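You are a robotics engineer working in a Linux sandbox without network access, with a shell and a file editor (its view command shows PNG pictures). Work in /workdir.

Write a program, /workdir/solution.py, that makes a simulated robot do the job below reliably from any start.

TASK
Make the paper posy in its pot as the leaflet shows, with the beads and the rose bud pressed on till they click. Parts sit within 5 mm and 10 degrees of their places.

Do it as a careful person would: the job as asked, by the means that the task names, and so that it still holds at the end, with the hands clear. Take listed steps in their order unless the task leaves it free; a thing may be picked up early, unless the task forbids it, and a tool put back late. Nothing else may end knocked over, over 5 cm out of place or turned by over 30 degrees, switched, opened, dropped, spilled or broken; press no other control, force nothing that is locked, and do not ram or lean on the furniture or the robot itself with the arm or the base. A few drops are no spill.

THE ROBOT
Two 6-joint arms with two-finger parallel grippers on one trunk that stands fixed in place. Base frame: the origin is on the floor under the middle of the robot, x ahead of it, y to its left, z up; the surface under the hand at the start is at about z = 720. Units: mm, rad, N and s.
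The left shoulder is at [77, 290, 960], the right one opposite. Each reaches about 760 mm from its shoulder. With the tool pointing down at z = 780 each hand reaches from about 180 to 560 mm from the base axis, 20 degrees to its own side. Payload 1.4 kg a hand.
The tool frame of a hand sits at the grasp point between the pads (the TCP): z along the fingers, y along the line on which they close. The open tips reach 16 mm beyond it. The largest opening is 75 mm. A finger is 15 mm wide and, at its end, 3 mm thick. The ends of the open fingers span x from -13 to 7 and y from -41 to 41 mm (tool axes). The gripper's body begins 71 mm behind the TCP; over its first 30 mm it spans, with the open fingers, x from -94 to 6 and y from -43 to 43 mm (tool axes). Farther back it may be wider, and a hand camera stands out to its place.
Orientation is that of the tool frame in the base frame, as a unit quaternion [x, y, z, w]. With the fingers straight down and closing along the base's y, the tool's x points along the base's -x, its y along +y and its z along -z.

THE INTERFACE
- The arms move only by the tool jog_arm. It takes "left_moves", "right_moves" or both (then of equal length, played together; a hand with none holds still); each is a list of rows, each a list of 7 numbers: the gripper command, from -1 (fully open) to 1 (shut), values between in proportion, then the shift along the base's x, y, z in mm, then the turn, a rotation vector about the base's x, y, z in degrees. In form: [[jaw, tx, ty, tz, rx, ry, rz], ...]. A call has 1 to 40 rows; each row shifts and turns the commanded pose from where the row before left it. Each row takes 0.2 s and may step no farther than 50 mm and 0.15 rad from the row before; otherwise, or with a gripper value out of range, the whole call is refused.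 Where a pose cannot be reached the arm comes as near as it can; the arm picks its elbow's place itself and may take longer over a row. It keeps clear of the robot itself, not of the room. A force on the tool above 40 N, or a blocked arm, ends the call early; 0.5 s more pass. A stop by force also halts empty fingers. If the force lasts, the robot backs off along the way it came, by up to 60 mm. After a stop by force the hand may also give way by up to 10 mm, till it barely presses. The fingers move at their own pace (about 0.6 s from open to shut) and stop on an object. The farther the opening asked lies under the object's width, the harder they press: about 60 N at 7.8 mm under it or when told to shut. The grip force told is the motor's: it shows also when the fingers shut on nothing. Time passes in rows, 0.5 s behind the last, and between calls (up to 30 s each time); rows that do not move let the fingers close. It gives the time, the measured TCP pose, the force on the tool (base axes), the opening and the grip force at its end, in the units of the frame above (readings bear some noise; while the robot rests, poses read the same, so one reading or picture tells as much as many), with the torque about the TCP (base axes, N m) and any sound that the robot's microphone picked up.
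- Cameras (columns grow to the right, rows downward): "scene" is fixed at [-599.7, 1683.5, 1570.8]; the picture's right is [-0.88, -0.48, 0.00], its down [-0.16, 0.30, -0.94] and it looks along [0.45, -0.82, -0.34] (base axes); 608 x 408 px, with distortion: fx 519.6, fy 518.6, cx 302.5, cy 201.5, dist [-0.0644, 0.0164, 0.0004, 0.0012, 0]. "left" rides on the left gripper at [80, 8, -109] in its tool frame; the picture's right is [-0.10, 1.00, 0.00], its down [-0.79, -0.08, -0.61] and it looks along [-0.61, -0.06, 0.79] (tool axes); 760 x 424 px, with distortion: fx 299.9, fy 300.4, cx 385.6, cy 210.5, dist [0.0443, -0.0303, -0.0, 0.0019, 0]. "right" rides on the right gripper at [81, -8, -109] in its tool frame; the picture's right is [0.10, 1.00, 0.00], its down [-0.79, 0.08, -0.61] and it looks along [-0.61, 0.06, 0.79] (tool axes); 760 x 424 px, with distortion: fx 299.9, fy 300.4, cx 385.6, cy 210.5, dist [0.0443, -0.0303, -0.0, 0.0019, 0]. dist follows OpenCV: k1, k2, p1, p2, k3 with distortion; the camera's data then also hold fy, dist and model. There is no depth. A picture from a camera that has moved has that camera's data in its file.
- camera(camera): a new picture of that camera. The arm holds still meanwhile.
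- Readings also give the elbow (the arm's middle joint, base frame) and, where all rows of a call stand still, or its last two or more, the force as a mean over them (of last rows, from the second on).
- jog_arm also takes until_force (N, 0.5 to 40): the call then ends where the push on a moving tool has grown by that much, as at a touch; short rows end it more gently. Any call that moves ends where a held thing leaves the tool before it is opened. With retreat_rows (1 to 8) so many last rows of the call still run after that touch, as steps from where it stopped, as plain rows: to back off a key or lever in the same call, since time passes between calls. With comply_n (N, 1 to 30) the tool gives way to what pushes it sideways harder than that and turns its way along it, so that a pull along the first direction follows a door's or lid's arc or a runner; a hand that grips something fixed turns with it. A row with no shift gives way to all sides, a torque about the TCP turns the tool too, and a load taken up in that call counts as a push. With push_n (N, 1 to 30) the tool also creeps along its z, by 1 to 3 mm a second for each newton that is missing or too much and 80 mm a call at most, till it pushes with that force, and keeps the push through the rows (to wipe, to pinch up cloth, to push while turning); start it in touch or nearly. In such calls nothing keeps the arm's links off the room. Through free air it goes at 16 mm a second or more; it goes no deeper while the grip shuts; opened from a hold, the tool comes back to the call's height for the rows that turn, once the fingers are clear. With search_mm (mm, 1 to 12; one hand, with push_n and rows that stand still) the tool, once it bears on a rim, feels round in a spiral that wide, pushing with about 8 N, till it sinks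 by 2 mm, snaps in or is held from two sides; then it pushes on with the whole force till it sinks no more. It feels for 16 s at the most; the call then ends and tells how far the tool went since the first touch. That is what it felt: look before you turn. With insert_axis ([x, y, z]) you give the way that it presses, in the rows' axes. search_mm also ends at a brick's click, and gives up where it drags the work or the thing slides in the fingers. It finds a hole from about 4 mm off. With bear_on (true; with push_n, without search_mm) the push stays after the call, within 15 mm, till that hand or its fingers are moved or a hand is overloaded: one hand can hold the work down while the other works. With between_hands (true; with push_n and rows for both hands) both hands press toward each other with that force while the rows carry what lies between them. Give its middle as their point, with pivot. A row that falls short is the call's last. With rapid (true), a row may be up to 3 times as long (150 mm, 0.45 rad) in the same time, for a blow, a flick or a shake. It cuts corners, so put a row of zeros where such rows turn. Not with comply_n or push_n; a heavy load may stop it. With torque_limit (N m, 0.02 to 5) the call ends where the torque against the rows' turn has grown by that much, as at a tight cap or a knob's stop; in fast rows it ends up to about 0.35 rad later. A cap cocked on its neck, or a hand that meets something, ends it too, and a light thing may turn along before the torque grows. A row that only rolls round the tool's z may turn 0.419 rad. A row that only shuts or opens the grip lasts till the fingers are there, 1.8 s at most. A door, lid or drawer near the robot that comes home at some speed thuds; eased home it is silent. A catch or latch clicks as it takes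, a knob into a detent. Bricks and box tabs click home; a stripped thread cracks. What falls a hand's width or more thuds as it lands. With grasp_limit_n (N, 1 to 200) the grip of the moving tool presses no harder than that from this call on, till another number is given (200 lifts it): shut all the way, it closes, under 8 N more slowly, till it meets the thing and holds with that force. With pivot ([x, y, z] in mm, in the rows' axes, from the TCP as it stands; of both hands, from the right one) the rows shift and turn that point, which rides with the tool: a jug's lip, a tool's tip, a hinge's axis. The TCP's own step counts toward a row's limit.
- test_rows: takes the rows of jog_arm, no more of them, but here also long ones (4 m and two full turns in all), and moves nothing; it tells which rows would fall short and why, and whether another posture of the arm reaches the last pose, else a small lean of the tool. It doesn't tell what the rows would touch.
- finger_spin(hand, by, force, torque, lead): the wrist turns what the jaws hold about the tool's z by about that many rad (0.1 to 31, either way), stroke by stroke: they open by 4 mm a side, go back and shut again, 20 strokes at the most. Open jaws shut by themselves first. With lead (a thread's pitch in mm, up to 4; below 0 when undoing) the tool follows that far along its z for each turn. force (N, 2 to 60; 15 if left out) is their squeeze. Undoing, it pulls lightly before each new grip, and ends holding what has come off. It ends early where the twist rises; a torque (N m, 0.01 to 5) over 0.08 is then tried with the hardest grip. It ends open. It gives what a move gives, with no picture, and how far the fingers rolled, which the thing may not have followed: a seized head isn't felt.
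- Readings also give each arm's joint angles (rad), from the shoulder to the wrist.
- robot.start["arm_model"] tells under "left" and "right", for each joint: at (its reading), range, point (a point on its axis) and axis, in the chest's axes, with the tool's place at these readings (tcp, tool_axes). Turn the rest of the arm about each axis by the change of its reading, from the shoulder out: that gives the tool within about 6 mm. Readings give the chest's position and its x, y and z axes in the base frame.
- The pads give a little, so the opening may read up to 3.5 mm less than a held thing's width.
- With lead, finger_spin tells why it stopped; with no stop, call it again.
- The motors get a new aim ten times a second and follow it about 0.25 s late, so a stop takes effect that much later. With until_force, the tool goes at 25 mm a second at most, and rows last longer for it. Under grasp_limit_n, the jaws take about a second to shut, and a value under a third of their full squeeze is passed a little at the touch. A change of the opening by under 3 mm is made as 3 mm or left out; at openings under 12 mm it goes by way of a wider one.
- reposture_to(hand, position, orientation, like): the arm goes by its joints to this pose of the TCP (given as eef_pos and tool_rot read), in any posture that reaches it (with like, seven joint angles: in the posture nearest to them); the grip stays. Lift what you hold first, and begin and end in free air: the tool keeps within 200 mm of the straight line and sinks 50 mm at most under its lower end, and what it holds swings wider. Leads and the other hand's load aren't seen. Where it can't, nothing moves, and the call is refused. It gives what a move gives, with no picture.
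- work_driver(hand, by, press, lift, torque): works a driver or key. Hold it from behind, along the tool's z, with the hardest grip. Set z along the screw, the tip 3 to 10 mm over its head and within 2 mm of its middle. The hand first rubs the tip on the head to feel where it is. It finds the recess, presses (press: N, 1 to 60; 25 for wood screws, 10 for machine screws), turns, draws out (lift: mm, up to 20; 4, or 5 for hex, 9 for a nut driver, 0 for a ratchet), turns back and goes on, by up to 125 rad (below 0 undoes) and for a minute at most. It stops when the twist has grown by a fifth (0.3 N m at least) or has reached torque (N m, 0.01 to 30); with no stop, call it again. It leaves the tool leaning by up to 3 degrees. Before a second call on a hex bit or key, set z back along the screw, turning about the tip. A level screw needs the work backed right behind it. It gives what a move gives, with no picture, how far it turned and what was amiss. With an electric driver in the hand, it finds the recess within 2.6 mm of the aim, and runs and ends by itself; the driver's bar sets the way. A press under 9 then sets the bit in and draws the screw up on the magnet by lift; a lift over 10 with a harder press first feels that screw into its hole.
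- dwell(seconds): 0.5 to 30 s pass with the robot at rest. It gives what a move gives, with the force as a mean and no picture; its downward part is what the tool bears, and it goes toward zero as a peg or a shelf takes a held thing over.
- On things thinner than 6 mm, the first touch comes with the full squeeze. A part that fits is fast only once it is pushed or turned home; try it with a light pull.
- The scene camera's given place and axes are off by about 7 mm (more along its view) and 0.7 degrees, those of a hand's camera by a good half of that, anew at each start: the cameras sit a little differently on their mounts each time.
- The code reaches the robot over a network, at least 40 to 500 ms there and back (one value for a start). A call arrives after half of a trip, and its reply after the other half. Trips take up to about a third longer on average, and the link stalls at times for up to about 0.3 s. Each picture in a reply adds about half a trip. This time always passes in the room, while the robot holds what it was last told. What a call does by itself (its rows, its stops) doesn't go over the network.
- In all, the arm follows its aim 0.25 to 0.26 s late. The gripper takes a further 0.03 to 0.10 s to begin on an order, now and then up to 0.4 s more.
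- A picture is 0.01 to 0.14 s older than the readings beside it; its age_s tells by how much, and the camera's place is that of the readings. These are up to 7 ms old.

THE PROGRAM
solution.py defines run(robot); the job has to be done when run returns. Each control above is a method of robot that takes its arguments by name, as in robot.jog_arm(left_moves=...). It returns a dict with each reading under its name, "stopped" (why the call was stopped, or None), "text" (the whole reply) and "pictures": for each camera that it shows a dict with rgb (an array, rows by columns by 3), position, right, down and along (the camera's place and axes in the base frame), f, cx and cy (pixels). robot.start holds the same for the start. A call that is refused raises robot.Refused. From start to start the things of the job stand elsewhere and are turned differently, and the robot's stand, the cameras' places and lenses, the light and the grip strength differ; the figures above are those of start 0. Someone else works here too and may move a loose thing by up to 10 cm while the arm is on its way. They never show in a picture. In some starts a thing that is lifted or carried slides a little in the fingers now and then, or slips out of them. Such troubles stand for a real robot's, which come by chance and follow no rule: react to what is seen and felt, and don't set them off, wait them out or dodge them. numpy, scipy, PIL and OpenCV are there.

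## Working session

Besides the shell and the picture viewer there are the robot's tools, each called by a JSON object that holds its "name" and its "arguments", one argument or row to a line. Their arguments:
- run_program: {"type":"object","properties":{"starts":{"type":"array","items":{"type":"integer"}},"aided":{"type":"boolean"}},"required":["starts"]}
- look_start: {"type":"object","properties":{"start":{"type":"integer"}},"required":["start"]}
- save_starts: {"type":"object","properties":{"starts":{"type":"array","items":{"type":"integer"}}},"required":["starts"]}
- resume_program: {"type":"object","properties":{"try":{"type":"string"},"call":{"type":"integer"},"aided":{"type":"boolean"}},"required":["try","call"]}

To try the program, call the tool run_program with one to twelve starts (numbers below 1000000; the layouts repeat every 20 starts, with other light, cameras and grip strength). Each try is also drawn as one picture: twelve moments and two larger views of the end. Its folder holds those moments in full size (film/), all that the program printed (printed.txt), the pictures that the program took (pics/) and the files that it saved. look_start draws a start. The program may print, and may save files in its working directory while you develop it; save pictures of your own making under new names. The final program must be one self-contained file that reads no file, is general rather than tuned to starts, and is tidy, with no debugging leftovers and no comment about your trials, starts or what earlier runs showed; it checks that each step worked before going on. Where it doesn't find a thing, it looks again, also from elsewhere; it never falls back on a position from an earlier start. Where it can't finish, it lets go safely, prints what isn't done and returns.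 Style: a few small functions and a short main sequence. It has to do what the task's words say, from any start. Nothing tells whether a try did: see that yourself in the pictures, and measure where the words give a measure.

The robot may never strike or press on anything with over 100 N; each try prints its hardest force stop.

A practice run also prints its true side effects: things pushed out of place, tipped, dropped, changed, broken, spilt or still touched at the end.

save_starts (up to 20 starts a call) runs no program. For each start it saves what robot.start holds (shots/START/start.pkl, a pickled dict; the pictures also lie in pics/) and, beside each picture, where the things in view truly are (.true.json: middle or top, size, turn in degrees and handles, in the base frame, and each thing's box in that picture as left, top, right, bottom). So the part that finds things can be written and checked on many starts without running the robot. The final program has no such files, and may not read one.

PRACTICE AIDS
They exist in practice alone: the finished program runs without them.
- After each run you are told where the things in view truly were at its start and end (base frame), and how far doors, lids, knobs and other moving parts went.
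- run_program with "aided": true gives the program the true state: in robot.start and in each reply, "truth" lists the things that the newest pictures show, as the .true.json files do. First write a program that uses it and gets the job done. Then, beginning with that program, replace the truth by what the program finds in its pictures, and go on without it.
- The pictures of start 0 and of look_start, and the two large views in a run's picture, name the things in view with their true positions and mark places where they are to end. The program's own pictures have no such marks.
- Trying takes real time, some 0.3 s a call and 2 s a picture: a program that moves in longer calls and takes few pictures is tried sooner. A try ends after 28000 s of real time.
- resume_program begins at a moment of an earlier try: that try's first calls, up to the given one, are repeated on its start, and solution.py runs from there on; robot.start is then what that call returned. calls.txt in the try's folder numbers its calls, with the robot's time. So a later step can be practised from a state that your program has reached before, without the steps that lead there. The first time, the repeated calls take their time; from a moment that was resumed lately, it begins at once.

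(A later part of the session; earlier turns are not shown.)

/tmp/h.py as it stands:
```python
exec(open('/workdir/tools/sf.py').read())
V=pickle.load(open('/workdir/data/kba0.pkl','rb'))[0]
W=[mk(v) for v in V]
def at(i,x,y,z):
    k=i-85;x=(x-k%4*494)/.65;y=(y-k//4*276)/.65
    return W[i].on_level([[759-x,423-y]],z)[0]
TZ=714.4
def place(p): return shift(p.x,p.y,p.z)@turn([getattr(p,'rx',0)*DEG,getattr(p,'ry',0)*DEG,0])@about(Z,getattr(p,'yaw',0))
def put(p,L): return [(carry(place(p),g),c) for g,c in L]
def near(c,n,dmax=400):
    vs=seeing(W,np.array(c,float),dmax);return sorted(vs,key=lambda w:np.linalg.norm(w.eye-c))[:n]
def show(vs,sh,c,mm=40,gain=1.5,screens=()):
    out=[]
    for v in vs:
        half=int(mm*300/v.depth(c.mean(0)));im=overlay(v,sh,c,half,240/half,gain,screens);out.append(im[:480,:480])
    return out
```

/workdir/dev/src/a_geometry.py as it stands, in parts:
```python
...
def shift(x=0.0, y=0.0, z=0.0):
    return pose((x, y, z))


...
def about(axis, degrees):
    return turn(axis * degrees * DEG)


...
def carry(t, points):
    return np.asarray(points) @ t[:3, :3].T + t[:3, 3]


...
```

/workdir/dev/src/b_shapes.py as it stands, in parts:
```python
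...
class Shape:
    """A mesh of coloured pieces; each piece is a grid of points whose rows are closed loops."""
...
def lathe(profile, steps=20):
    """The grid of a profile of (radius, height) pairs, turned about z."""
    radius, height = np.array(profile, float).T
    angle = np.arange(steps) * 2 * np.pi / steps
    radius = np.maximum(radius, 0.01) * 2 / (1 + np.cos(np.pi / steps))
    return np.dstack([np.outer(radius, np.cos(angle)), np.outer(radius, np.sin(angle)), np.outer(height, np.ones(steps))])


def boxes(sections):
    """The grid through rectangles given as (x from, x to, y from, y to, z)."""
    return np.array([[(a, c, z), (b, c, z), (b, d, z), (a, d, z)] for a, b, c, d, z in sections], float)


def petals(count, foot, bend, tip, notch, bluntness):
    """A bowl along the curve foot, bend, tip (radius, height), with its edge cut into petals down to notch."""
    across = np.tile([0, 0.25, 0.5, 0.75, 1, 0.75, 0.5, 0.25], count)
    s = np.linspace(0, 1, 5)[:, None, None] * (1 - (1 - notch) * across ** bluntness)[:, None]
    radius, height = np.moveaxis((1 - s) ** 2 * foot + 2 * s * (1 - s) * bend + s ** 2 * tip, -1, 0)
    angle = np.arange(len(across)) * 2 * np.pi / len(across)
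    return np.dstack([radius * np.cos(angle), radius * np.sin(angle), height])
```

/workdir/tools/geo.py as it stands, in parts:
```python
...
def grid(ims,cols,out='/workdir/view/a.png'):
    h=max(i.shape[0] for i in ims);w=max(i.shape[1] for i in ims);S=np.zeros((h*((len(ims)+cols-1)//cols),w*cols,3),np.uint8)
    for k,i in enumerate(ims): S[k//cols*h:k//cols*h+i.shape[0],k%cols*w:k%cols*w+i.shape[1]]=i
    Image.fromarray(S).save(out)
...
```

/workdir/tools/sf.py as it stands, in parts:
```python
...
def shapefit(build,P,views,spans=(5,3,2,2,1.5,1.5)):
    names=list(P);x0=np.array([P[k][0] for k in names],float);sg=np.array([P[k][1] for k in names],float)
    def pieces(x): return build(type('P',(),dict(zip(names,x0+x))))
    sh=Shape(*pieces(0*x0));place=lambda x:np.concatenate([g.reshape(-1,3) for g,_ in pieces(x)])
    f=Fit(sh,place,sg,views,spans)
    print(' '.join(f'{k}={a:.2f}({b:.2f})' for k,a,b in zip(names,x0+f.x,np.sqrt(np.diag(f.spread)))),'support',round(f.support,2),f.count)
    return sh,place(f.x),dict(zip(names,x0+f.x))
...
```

View /workdir/view/a.png

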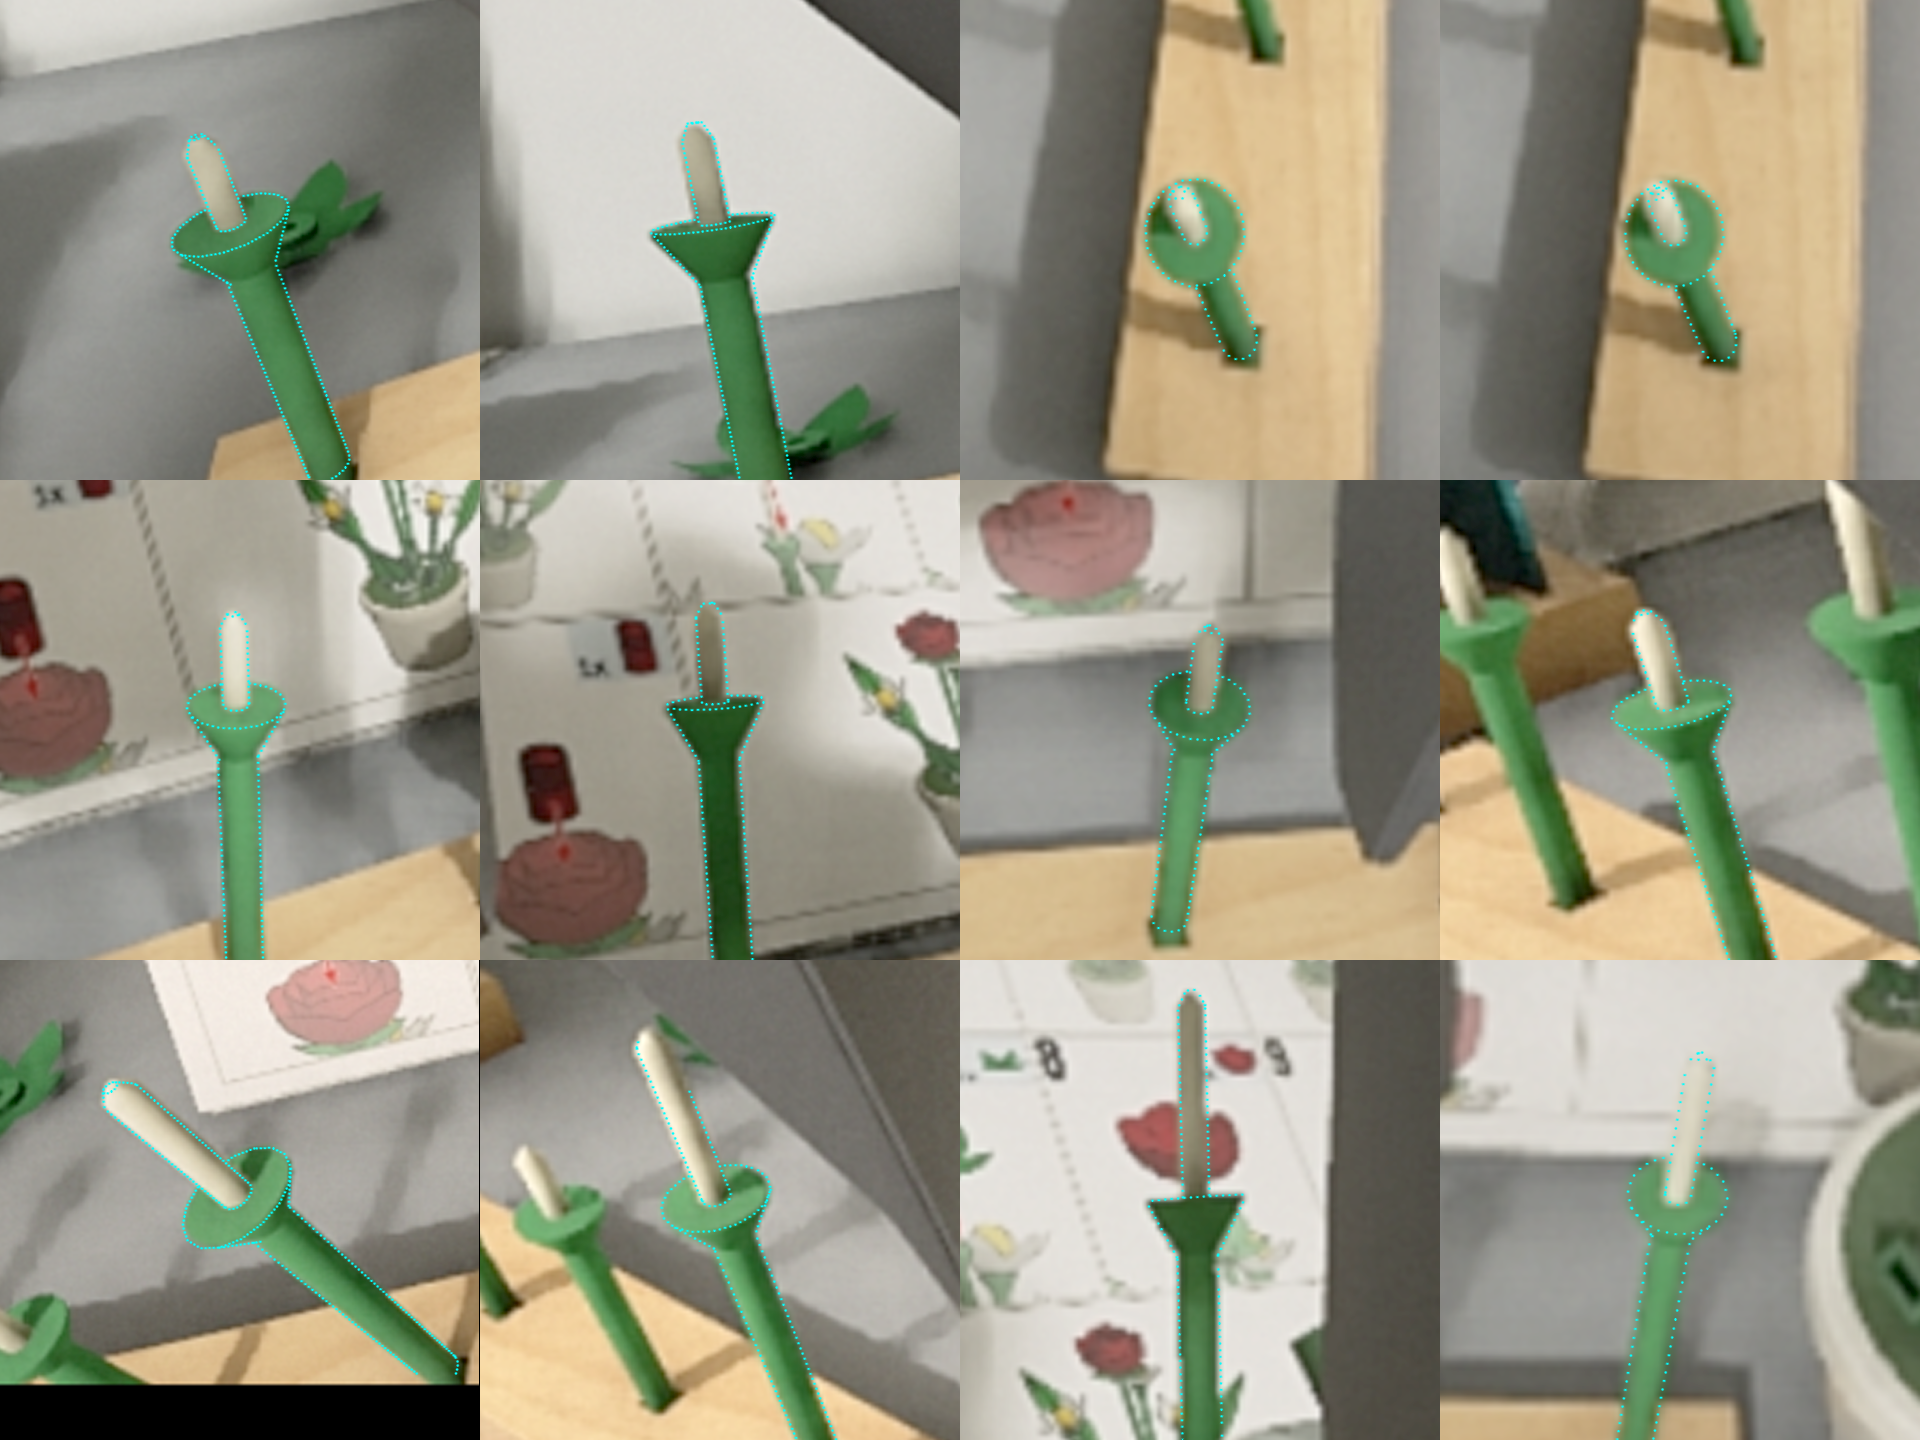

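```bash
cd /workdir; cat > /tmp/p5.py <<'E'
exec(open('/tmp/h.py').read())
ims=[]
def mkbowl(n,col):
    def b(p): return put(p,[(petals(n,(p.r0,0),(p.rb,p.zb),(p.rt,p.zt),p.notch,p.bl),col),(lathe([(p.rh,0),(p.rh,p.zh),(p.ri,p.zh),(p.ri,0)],16),[col,col,DARK])])
    return b
for name,n,col,c,R,H,notch,bl in [('flower',6,PALE,at(94,826,790,TZ+4),24,17,.5,1.5),('flower',6,PALE,at(94,578,731,TZ+4),24,17,.5,1.5),('calyx',5,GREEN,at(98,744,998,TZ+4),27,10,.4,1.5),('L',5,RED,at(91,1197,505,TZ+4),29,26,.8,2.5),('M',5,RED,at(99,1240,1066,TZ+4),22,26,.8,2.5),('S',5,RED,at(87,1174,212,TZ+6),15,25,.8,2.5)]:
    vs=near(c+[0,0,10],10);best=None
    P0=dict(x=(c[0],3),y=(c[1],3),z=(TZ,1),yaw=(0,10),r0=(5,.01),rb=(R*.8,3),zb=(H*.15,3),rt=(R,1),zt=(H,1),notch=(notch,.1),bl=(bl,.5),rh=(6.5,1),zh=(4,1),ri=(2.2,.4))
    for yaw in np.arange(0,360/n,12):
        ns=type('P',(),{k:v[0] for k,v in dict(P0,yaw=(yaw,0)).items()});pcs=mkbowl(n,col)(ns);sh=Shape(*pcs)
        f=Fit(sh,lambda x:carry(shift(*x[:3])@shift(*c)@about(Z,x[3])@shift(*-c),sh.corners),[4,4,1,10],vs[:5],(8,5,3,2))
        if best is None or f.support>best[0]: best=(f.support,yaw+f.x[3],f.x)
    P0.update(x=(c[0]+best[2][0],2),y=(c[1]+best[2][1],2),yaw=(best[1],5))
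    print(name);sh,cc,_=shapefit(mkbowl(n,col),P0,vs,(6,4,3,3,2,2,1.5,1.5))
    ims+=show(vs[:2],sh,cc,R*1.45)
geo.grid(ims,4)
E
python3 /tmp/p5.py
```

```text
flower
x=325.74(0.07) y=-481.00(0.06) z=716.78(0.26) yaw=-2.22(0.13) r0=5.00(0.01) rb=17.89(0.96) zb=7.71(1.04) rt=23.62(0.09) zt=16.93(0.28) notch=0.39(0.02) bl=1.12(0.07) rh=7.06(0.05) zh=5.31(0.26) ri=2.30(0.06) support 0.56 690
flower
x=361.11(0.15) y=-323.35(0.16) z=713.86(0.27) yaw=-8.48(0.28) r0=5.00(0.01) rb=17.85(1.09) zb=4.93(0.99) rt=24.33(0.20) zt=15.96(0.34) notch=0.41(0.03) bl=1.22(0.09) rh=7.82(0.13) zh=4.12(0.27) ri=2.34(0.19) support 0.13 1500
calyx
x=609.46(0.08) y=181.49(0.06) z=712.66(0.27) yaw=48.02(0.18) r0=5.00(0.01) rb=20.39(1.08) zb=0.03(0.69) rt=26.42(0.15) zt=9.26(0.35) notch=0.28(0.02) bl=1.14(0.08) rh=6.88(0.11) zh=3.51(0.29) ri=2.23(0.18) support 0.56 886
L
x=360.84(0.03) y=-84.10(0.06) z=715.62(0.36) yaw=51.08(0.24) r0=5.00(0.01) rb=27.60(0.33) zb=4.40(0.81) rt=28.40(0.04) zt=26.38(0.36) notch=0.85(0.01) bl=2.08(0.13) rh=7.01(0.06) zh=4.56(0.37) ri=2.17(0.09) support 0.57 1918
M
x=341.18(0.04) y=136.19(0.04) z=715.88(0.38) yaw=46.74(0.42) r0=5.00(0.01) rb=21.51(0.29) zb=2.55(1.00) rt=20.82(0.05) zt=26.15(0.40) notch=0.88(0.01) bl=2.67(0.28) rh=6.88(0.08) zh=4.41(0.44) ri=2.16(0.15) support 0.52 1393
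S
x=520.60(0.08) y=-183.52(0.05) z=713.81(0.31) yaw=36.34(2.52) r0=5.00(0.01) rb=14.14(0.26) zb=1.40(0.88) rt=14.35(0.06) zt=23.91(0.35) notch=1.01(0.01) bl=2.50(0.50) rh=6.68(0.20) zh=4.36(0.49) ri=2.08(0.15) support 0.61 791
```

View /workdir/view/a.png

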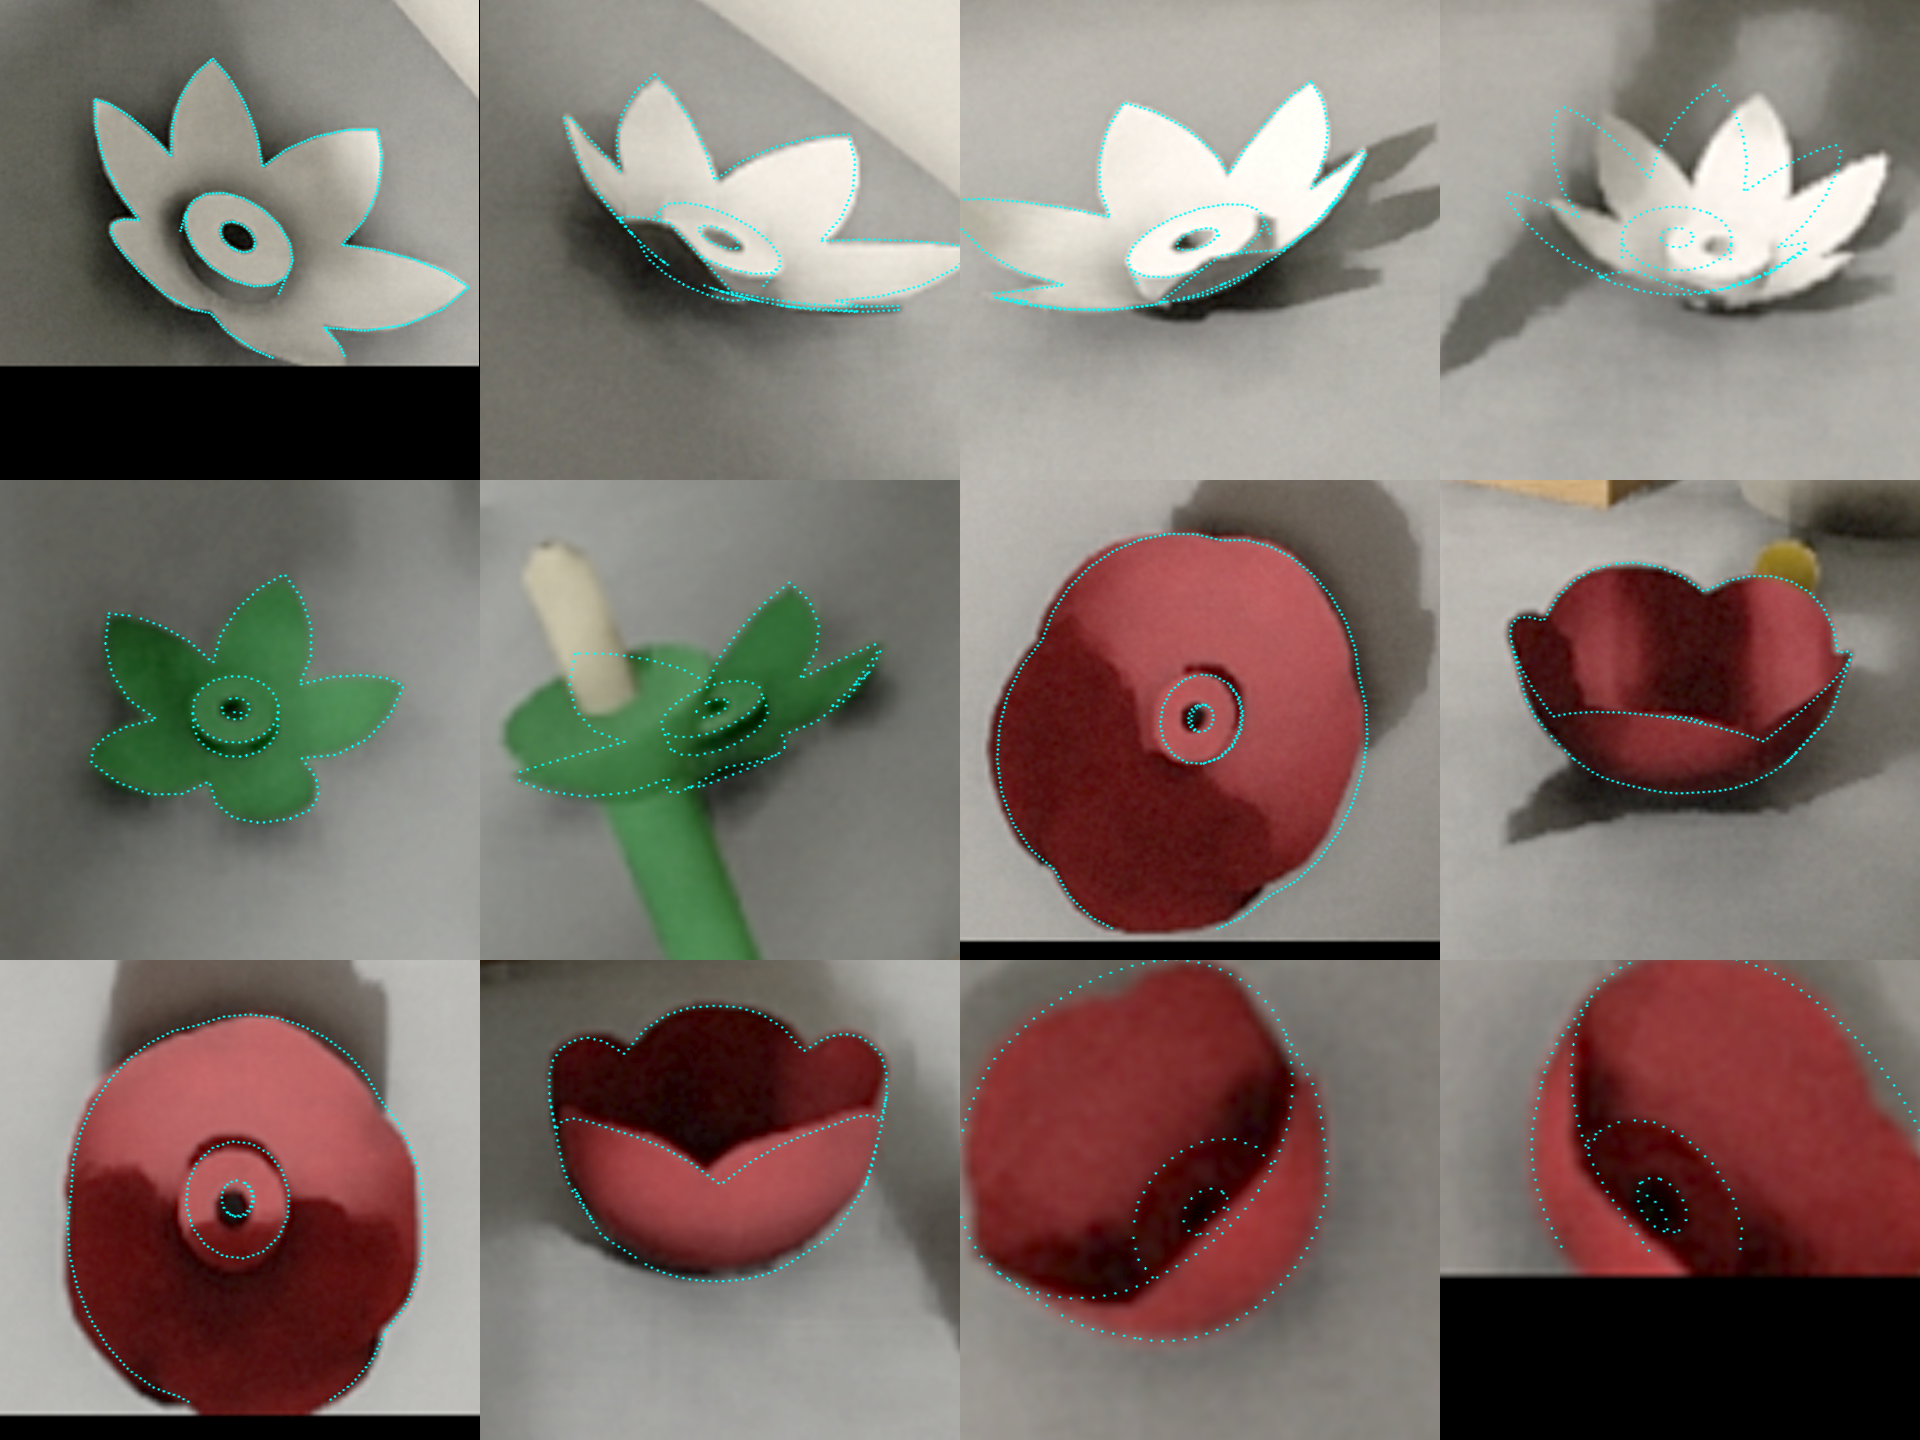

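```bash
cd /workdir; cat > /tmp/p6.py <<'E'
exec(open('/tmp/h.py').read())
ims=[]
tz=lambda x:714.4-(x-515)*0.0115
def mkbowl(n,col):
    def b(p): return put(p,[(petals(n,(p.r0,0),(p.rb,p.zb),(p.rt,p.zt),p.notch,p.bl),col),(lathe([(p.rh,0),(p.rh,p.zh),(p.ri,p.zh),(p.ri,0)],16),[col,col,DARK])])
    return b
for name,n,col,c,R,H,notch,bl in [('S',3,RED,np.array([520.6,-183.5,714]),14.5,25,.85,2),('S',4,RED,np.array([520.6,-183.5,714]),14.5,25,.85,2),('S',5,RED,np.array([520.6,-183.5,714]),14.5,25,.85,2),('M',5,RED,np.array([341.2,136.2,716]),21.5,26,.85,2),('L',5,RED,np.array([360.8,-84.1,716]),29,26,.85,2)]:
    vs=near(c+[0,0,10],25);best=None
    P0=dict(x=(c[0],3),y=(c[1],3),z=(tz(c[0]),.2),ry=(.6,.01),yaw=(0,10),r0=(5,2),rb=(R*.95,3),zb=(H*.1,3),rt=(R,1),zt=(H,1),notch=(notch,.1),bl=(bl,.5),rh=(7,.1),zh=(4,.5),ri=(2.2,.1))
    for yaw in np.arange(0,360/n,12):
        ns=type('P',(),{k:v[0] for k,v in dict(P0,yaw=(yaw,0)).items()});pcs=mkbowl(n,col)(ns);sh=Shape(*pcs)
        f=Fit(sh,lambda x:carry(shift(*x[:3])@shift(*c)@about(Z,x[3])@shift(*-c),sh.corners),[4,4,1,10],vs[:8],(4,3,2))
        if best is None or f.support>best[0]: best=(f.support,yaw+f.x[3],f.x)
    P0.update(x=(c[0]+best[2][0],2),y=(c[1]+best[2][1],2),yaw=(best[1],5))
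    print(name,n);sh,cc,_=shapefit(mkbowl(n,col),P0,vs,(4,3,3,2,2,1.5,1.5))
    if n==4 or name!='S':ims+=show(vs[1:5],sh,cc,R*1.65)
geo.grid(ims,4)
E
python3 /tmp/p6.py
```

```text
S 3
x=520.38(0.06) y=-183.57(0.04) z=714.26(0.14) ry=0.60(0.01) yaw=4.64(1.58) r0=5.52(0.42) rb=14.29(0.20) zb=1.58(0.69) rt=14.25(0.05) zt=23.82(0.18) notch=0.99(0.01) bl=1.90(0.48) rh=6.97(0.08) zh=3.85(0.27) ri=2.20(0.09) support 0.62 1724
S 4
x=520.41(0.06) y=-183.53(0.03) z=714.25(0.14) ry=0.60(0.01) yaw=-2.20(0.62) r0=4.00(0.54) rb=14.31(0.21) zb=-0.45(0.68) rt=14.25(0.05) zt=24.24(0.19) notch=0.92(0.01) bl=1.93(0.24) rh=6.97(0.09) zh=3.85(0.26) ri=2.19(0.09) support 0.67 1784
S 5
x=520.38(0.06) y=-183.61(0.04) z=714.25(0.14) ry=0.60(0.01) yaw=1.75(0.91) r0=4.98(0.46) rb=13.96(0.21) zb=0.44(0.71) rt=14.36(0.05) zt=23.90(0.20) notch=0.94(0.01) bl=2.00(0.34) rh=6.96(0.09) zh=3.86(0.26) ri=2.20(0.09) support 0.62 1763
M 5
x=340.89(0.04) y=136.22(0.03) z=716.39(0.17) ry=0.60(0.01) yaw=46.71(0.43) r0=4.20(0.88) rb=21.71(0.25) zb=2.04(0.86) rt=20.82(0.04) zt=25.58(0.22) notch=0.89(0.01) bl=2.33(0.25) rh=6.96(0.06) zh=3.80(0.25) ri=2.19(0.08) support 0.54 1634
L 5
x=360.64(0.03) y=-84.12(0.04) z=716.13(0.16) ry=0.60(0.01) yaw=51.00(0.21) r0=1.98(0.86) rb=26.37(0.29) zb=-0.54(0.63) rt=28.47(0.03) zt=25.73(0.18) notch=0.88(0.00) bl=1.90(0.11) rh=7.00(0.05) zh=3.94(0.18) ri=2.16(0.06) support 0.62 3771
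```

View /workdir/view/a.png

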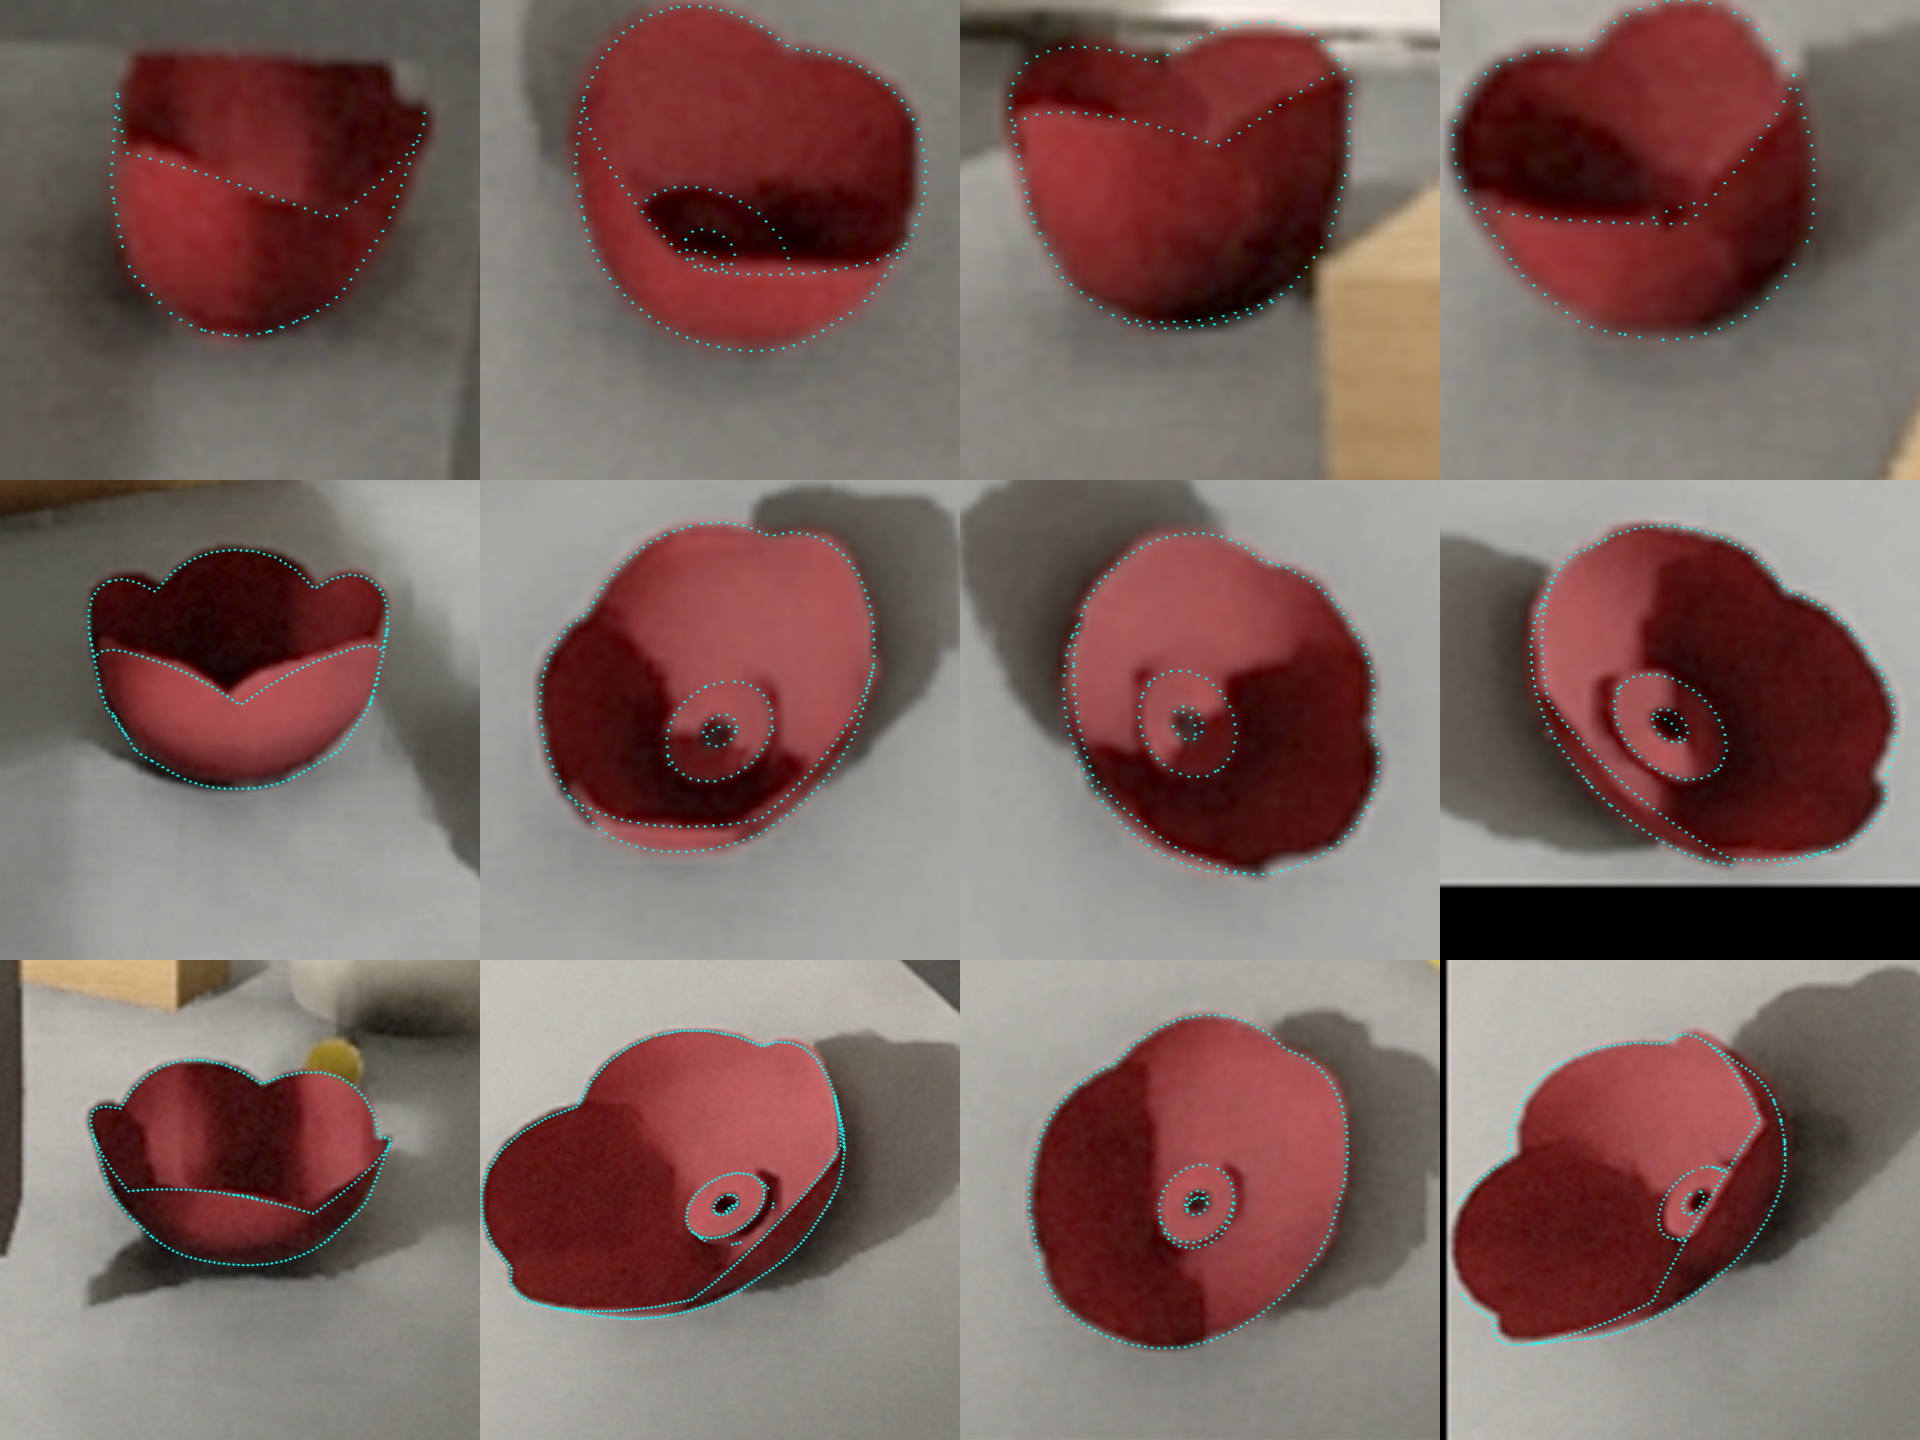

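```bash
cd /workdir; cat > /tmp/p7.py <<'E'
exec(open('/tmp/h.py').read())
ims=[]
tz=lambda x:714.4-(x-515)*0.0115
def bead(p):
    a=np.linspace(-1.05,np.pi/2,9);return put(p,[(lathe(np.c_[p.r*np.cos(a),p.zc+p.r*np.sin(a)],18),YELLOW)])
c=at(92,1823,480,TZ+8);c[2]=tz(c[0])
vs=near(c+[0,0,7],20)
sh,cc,_=shapefit(bead,dict(x=(c[0],2),y=(c[1],2),z=(c[2],.01),r=(7.5,.5),zc=(6.5,1)),vs);ims+=show(vs[:2],sh,cc,15)
def bud(p):
    T=shift(p.x,p.y,p.z)@about(Z,p.yaw)@about(Y,90+p.t)@shift(z=-13)
    return [(carry(T,lathe([(0,0),(p.r0,0),(p.r,p.z0),(p.r,p.z1),(p.r2,p.z2),(0,p.z3)],18)),RED)]
c=at(93,237,758,TZ+9);vs=near(c,20)
sh,cc,_=shapefit(bud,dict(x=(c[0],3),y=(c[1],3),z=(tz(c[0])+8,1),yaw=(175,15),t=(0,2),r0=(7,1),r=(8,1),z0=(1.5,1),z1=(24,2),r2=(4,1),z2=(27,2),z3=(27,2)),vs,(8,6,4,3,2,2,1.5));ims+=show(vs[:6],sh,cc,22)
def leaf(p):
    zs=[24,p.z0,40,50,60,70,80,90,100,106,p.L];ws=[p.w0,p.w0,p.w1,p.w2,p.w3,p.w4,p.w5,p.w6,p.w7,p.w8,.2]
    return put(p,[(boxes([(-.5,.5,-w,w,z) for w,z in zip(ws,zs)]),GREEN)])
c=np.array([486,-321,TZ+6]);vs=near(c+[0,0,70],20)
sh,cc,_=shapefit(leaf,dict(x=(c[0],3),y=(c[1],3),z=(c[2],.01),rx=(0,2),ry=(0,2),yaw=(0,3),z0=(32,3),L=(112,2),w0=(3.5,1),w1=(9,2),w2=(14,2),w3=(16,2),w4=(16,2),w5=(14,2),w6=(11,2),w7=(6,2),w8=(3,2)),vs,(8,6,4,3,2,2,1.5));ims+=show(vs[:4],sh,cc,60)
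geo.grid(ims,4)
def rack(p): return put(p,[(boxes([(-p.a,p.a,-p.b,p.b,0),(-p.a,p.a,-p.b,p.b,p.h),(0,0,0,0,p.h)]),PALE)])
for y in (-321,79):
    c=np.array([486,y,TZ+.3]);vs=near(c+[0,0,30],25)
    shapefit(rack,dict(x=(c[0],3),y=(c[1],3),z=(c[2],1),ry=(.6,.1),yaw=(0,1),a=(15,3),b=(100,3),h=(30,3)),vs,(8,6,4,3,2,2,1.5))
E
python3 /tmp/p7.py
```

```text
x=331.63(0.05) y=-173.79(0.06) z=716.51(0.01) r=7.66(0.03) zc=5.78(0.12) support 0.85 535
x=425.45(0.21) y=-408.42(0.08) z=723.56(0.12) yaw=162.42(0.32) t=2.23(0.60) r0=7.13(0.38) r=8.40(0.04) z0=1.22(0.31) z1=23.87(0.25) r2=5.10(0.28) z2=27.40(0.29) z3=27.00(2.00) support 0.73 594
x=486.02(0.17) y=-320.81(0.09) z=720.40(0.01) rx=0.01(0.07) ry=1.22(0.14) yaw=0.09(0.28) z0=34.12(0.35) L=112.48(0.39) w0=4.09(0.08) w1=8.80(0.14) w2=13.79(0.12) w3=16.18(0.13) w4=16.12(0.11) w5=14.10(0.11) w6=10.67(0.10) w7=6.31(0.11) w8=3.46(0.13) support 0.65 1627
x=487.15(0.06) y=-320.87(0.06) z=714.98(0.13) ry=0.56(0.08) yaw=0.26(0.03) a=18.15(0.03) b=95.06(0.06) h=27.25(0.12) support 0.14 12622
x=485.39(0.04) y=79.55(0.04) z=714.95(0.11) ry=0.55(0.07) yaw=0.23(0.02) a=20.12(0.03) b=95.10(0.04) h=27.13(0.11) support 0.14 14749
```

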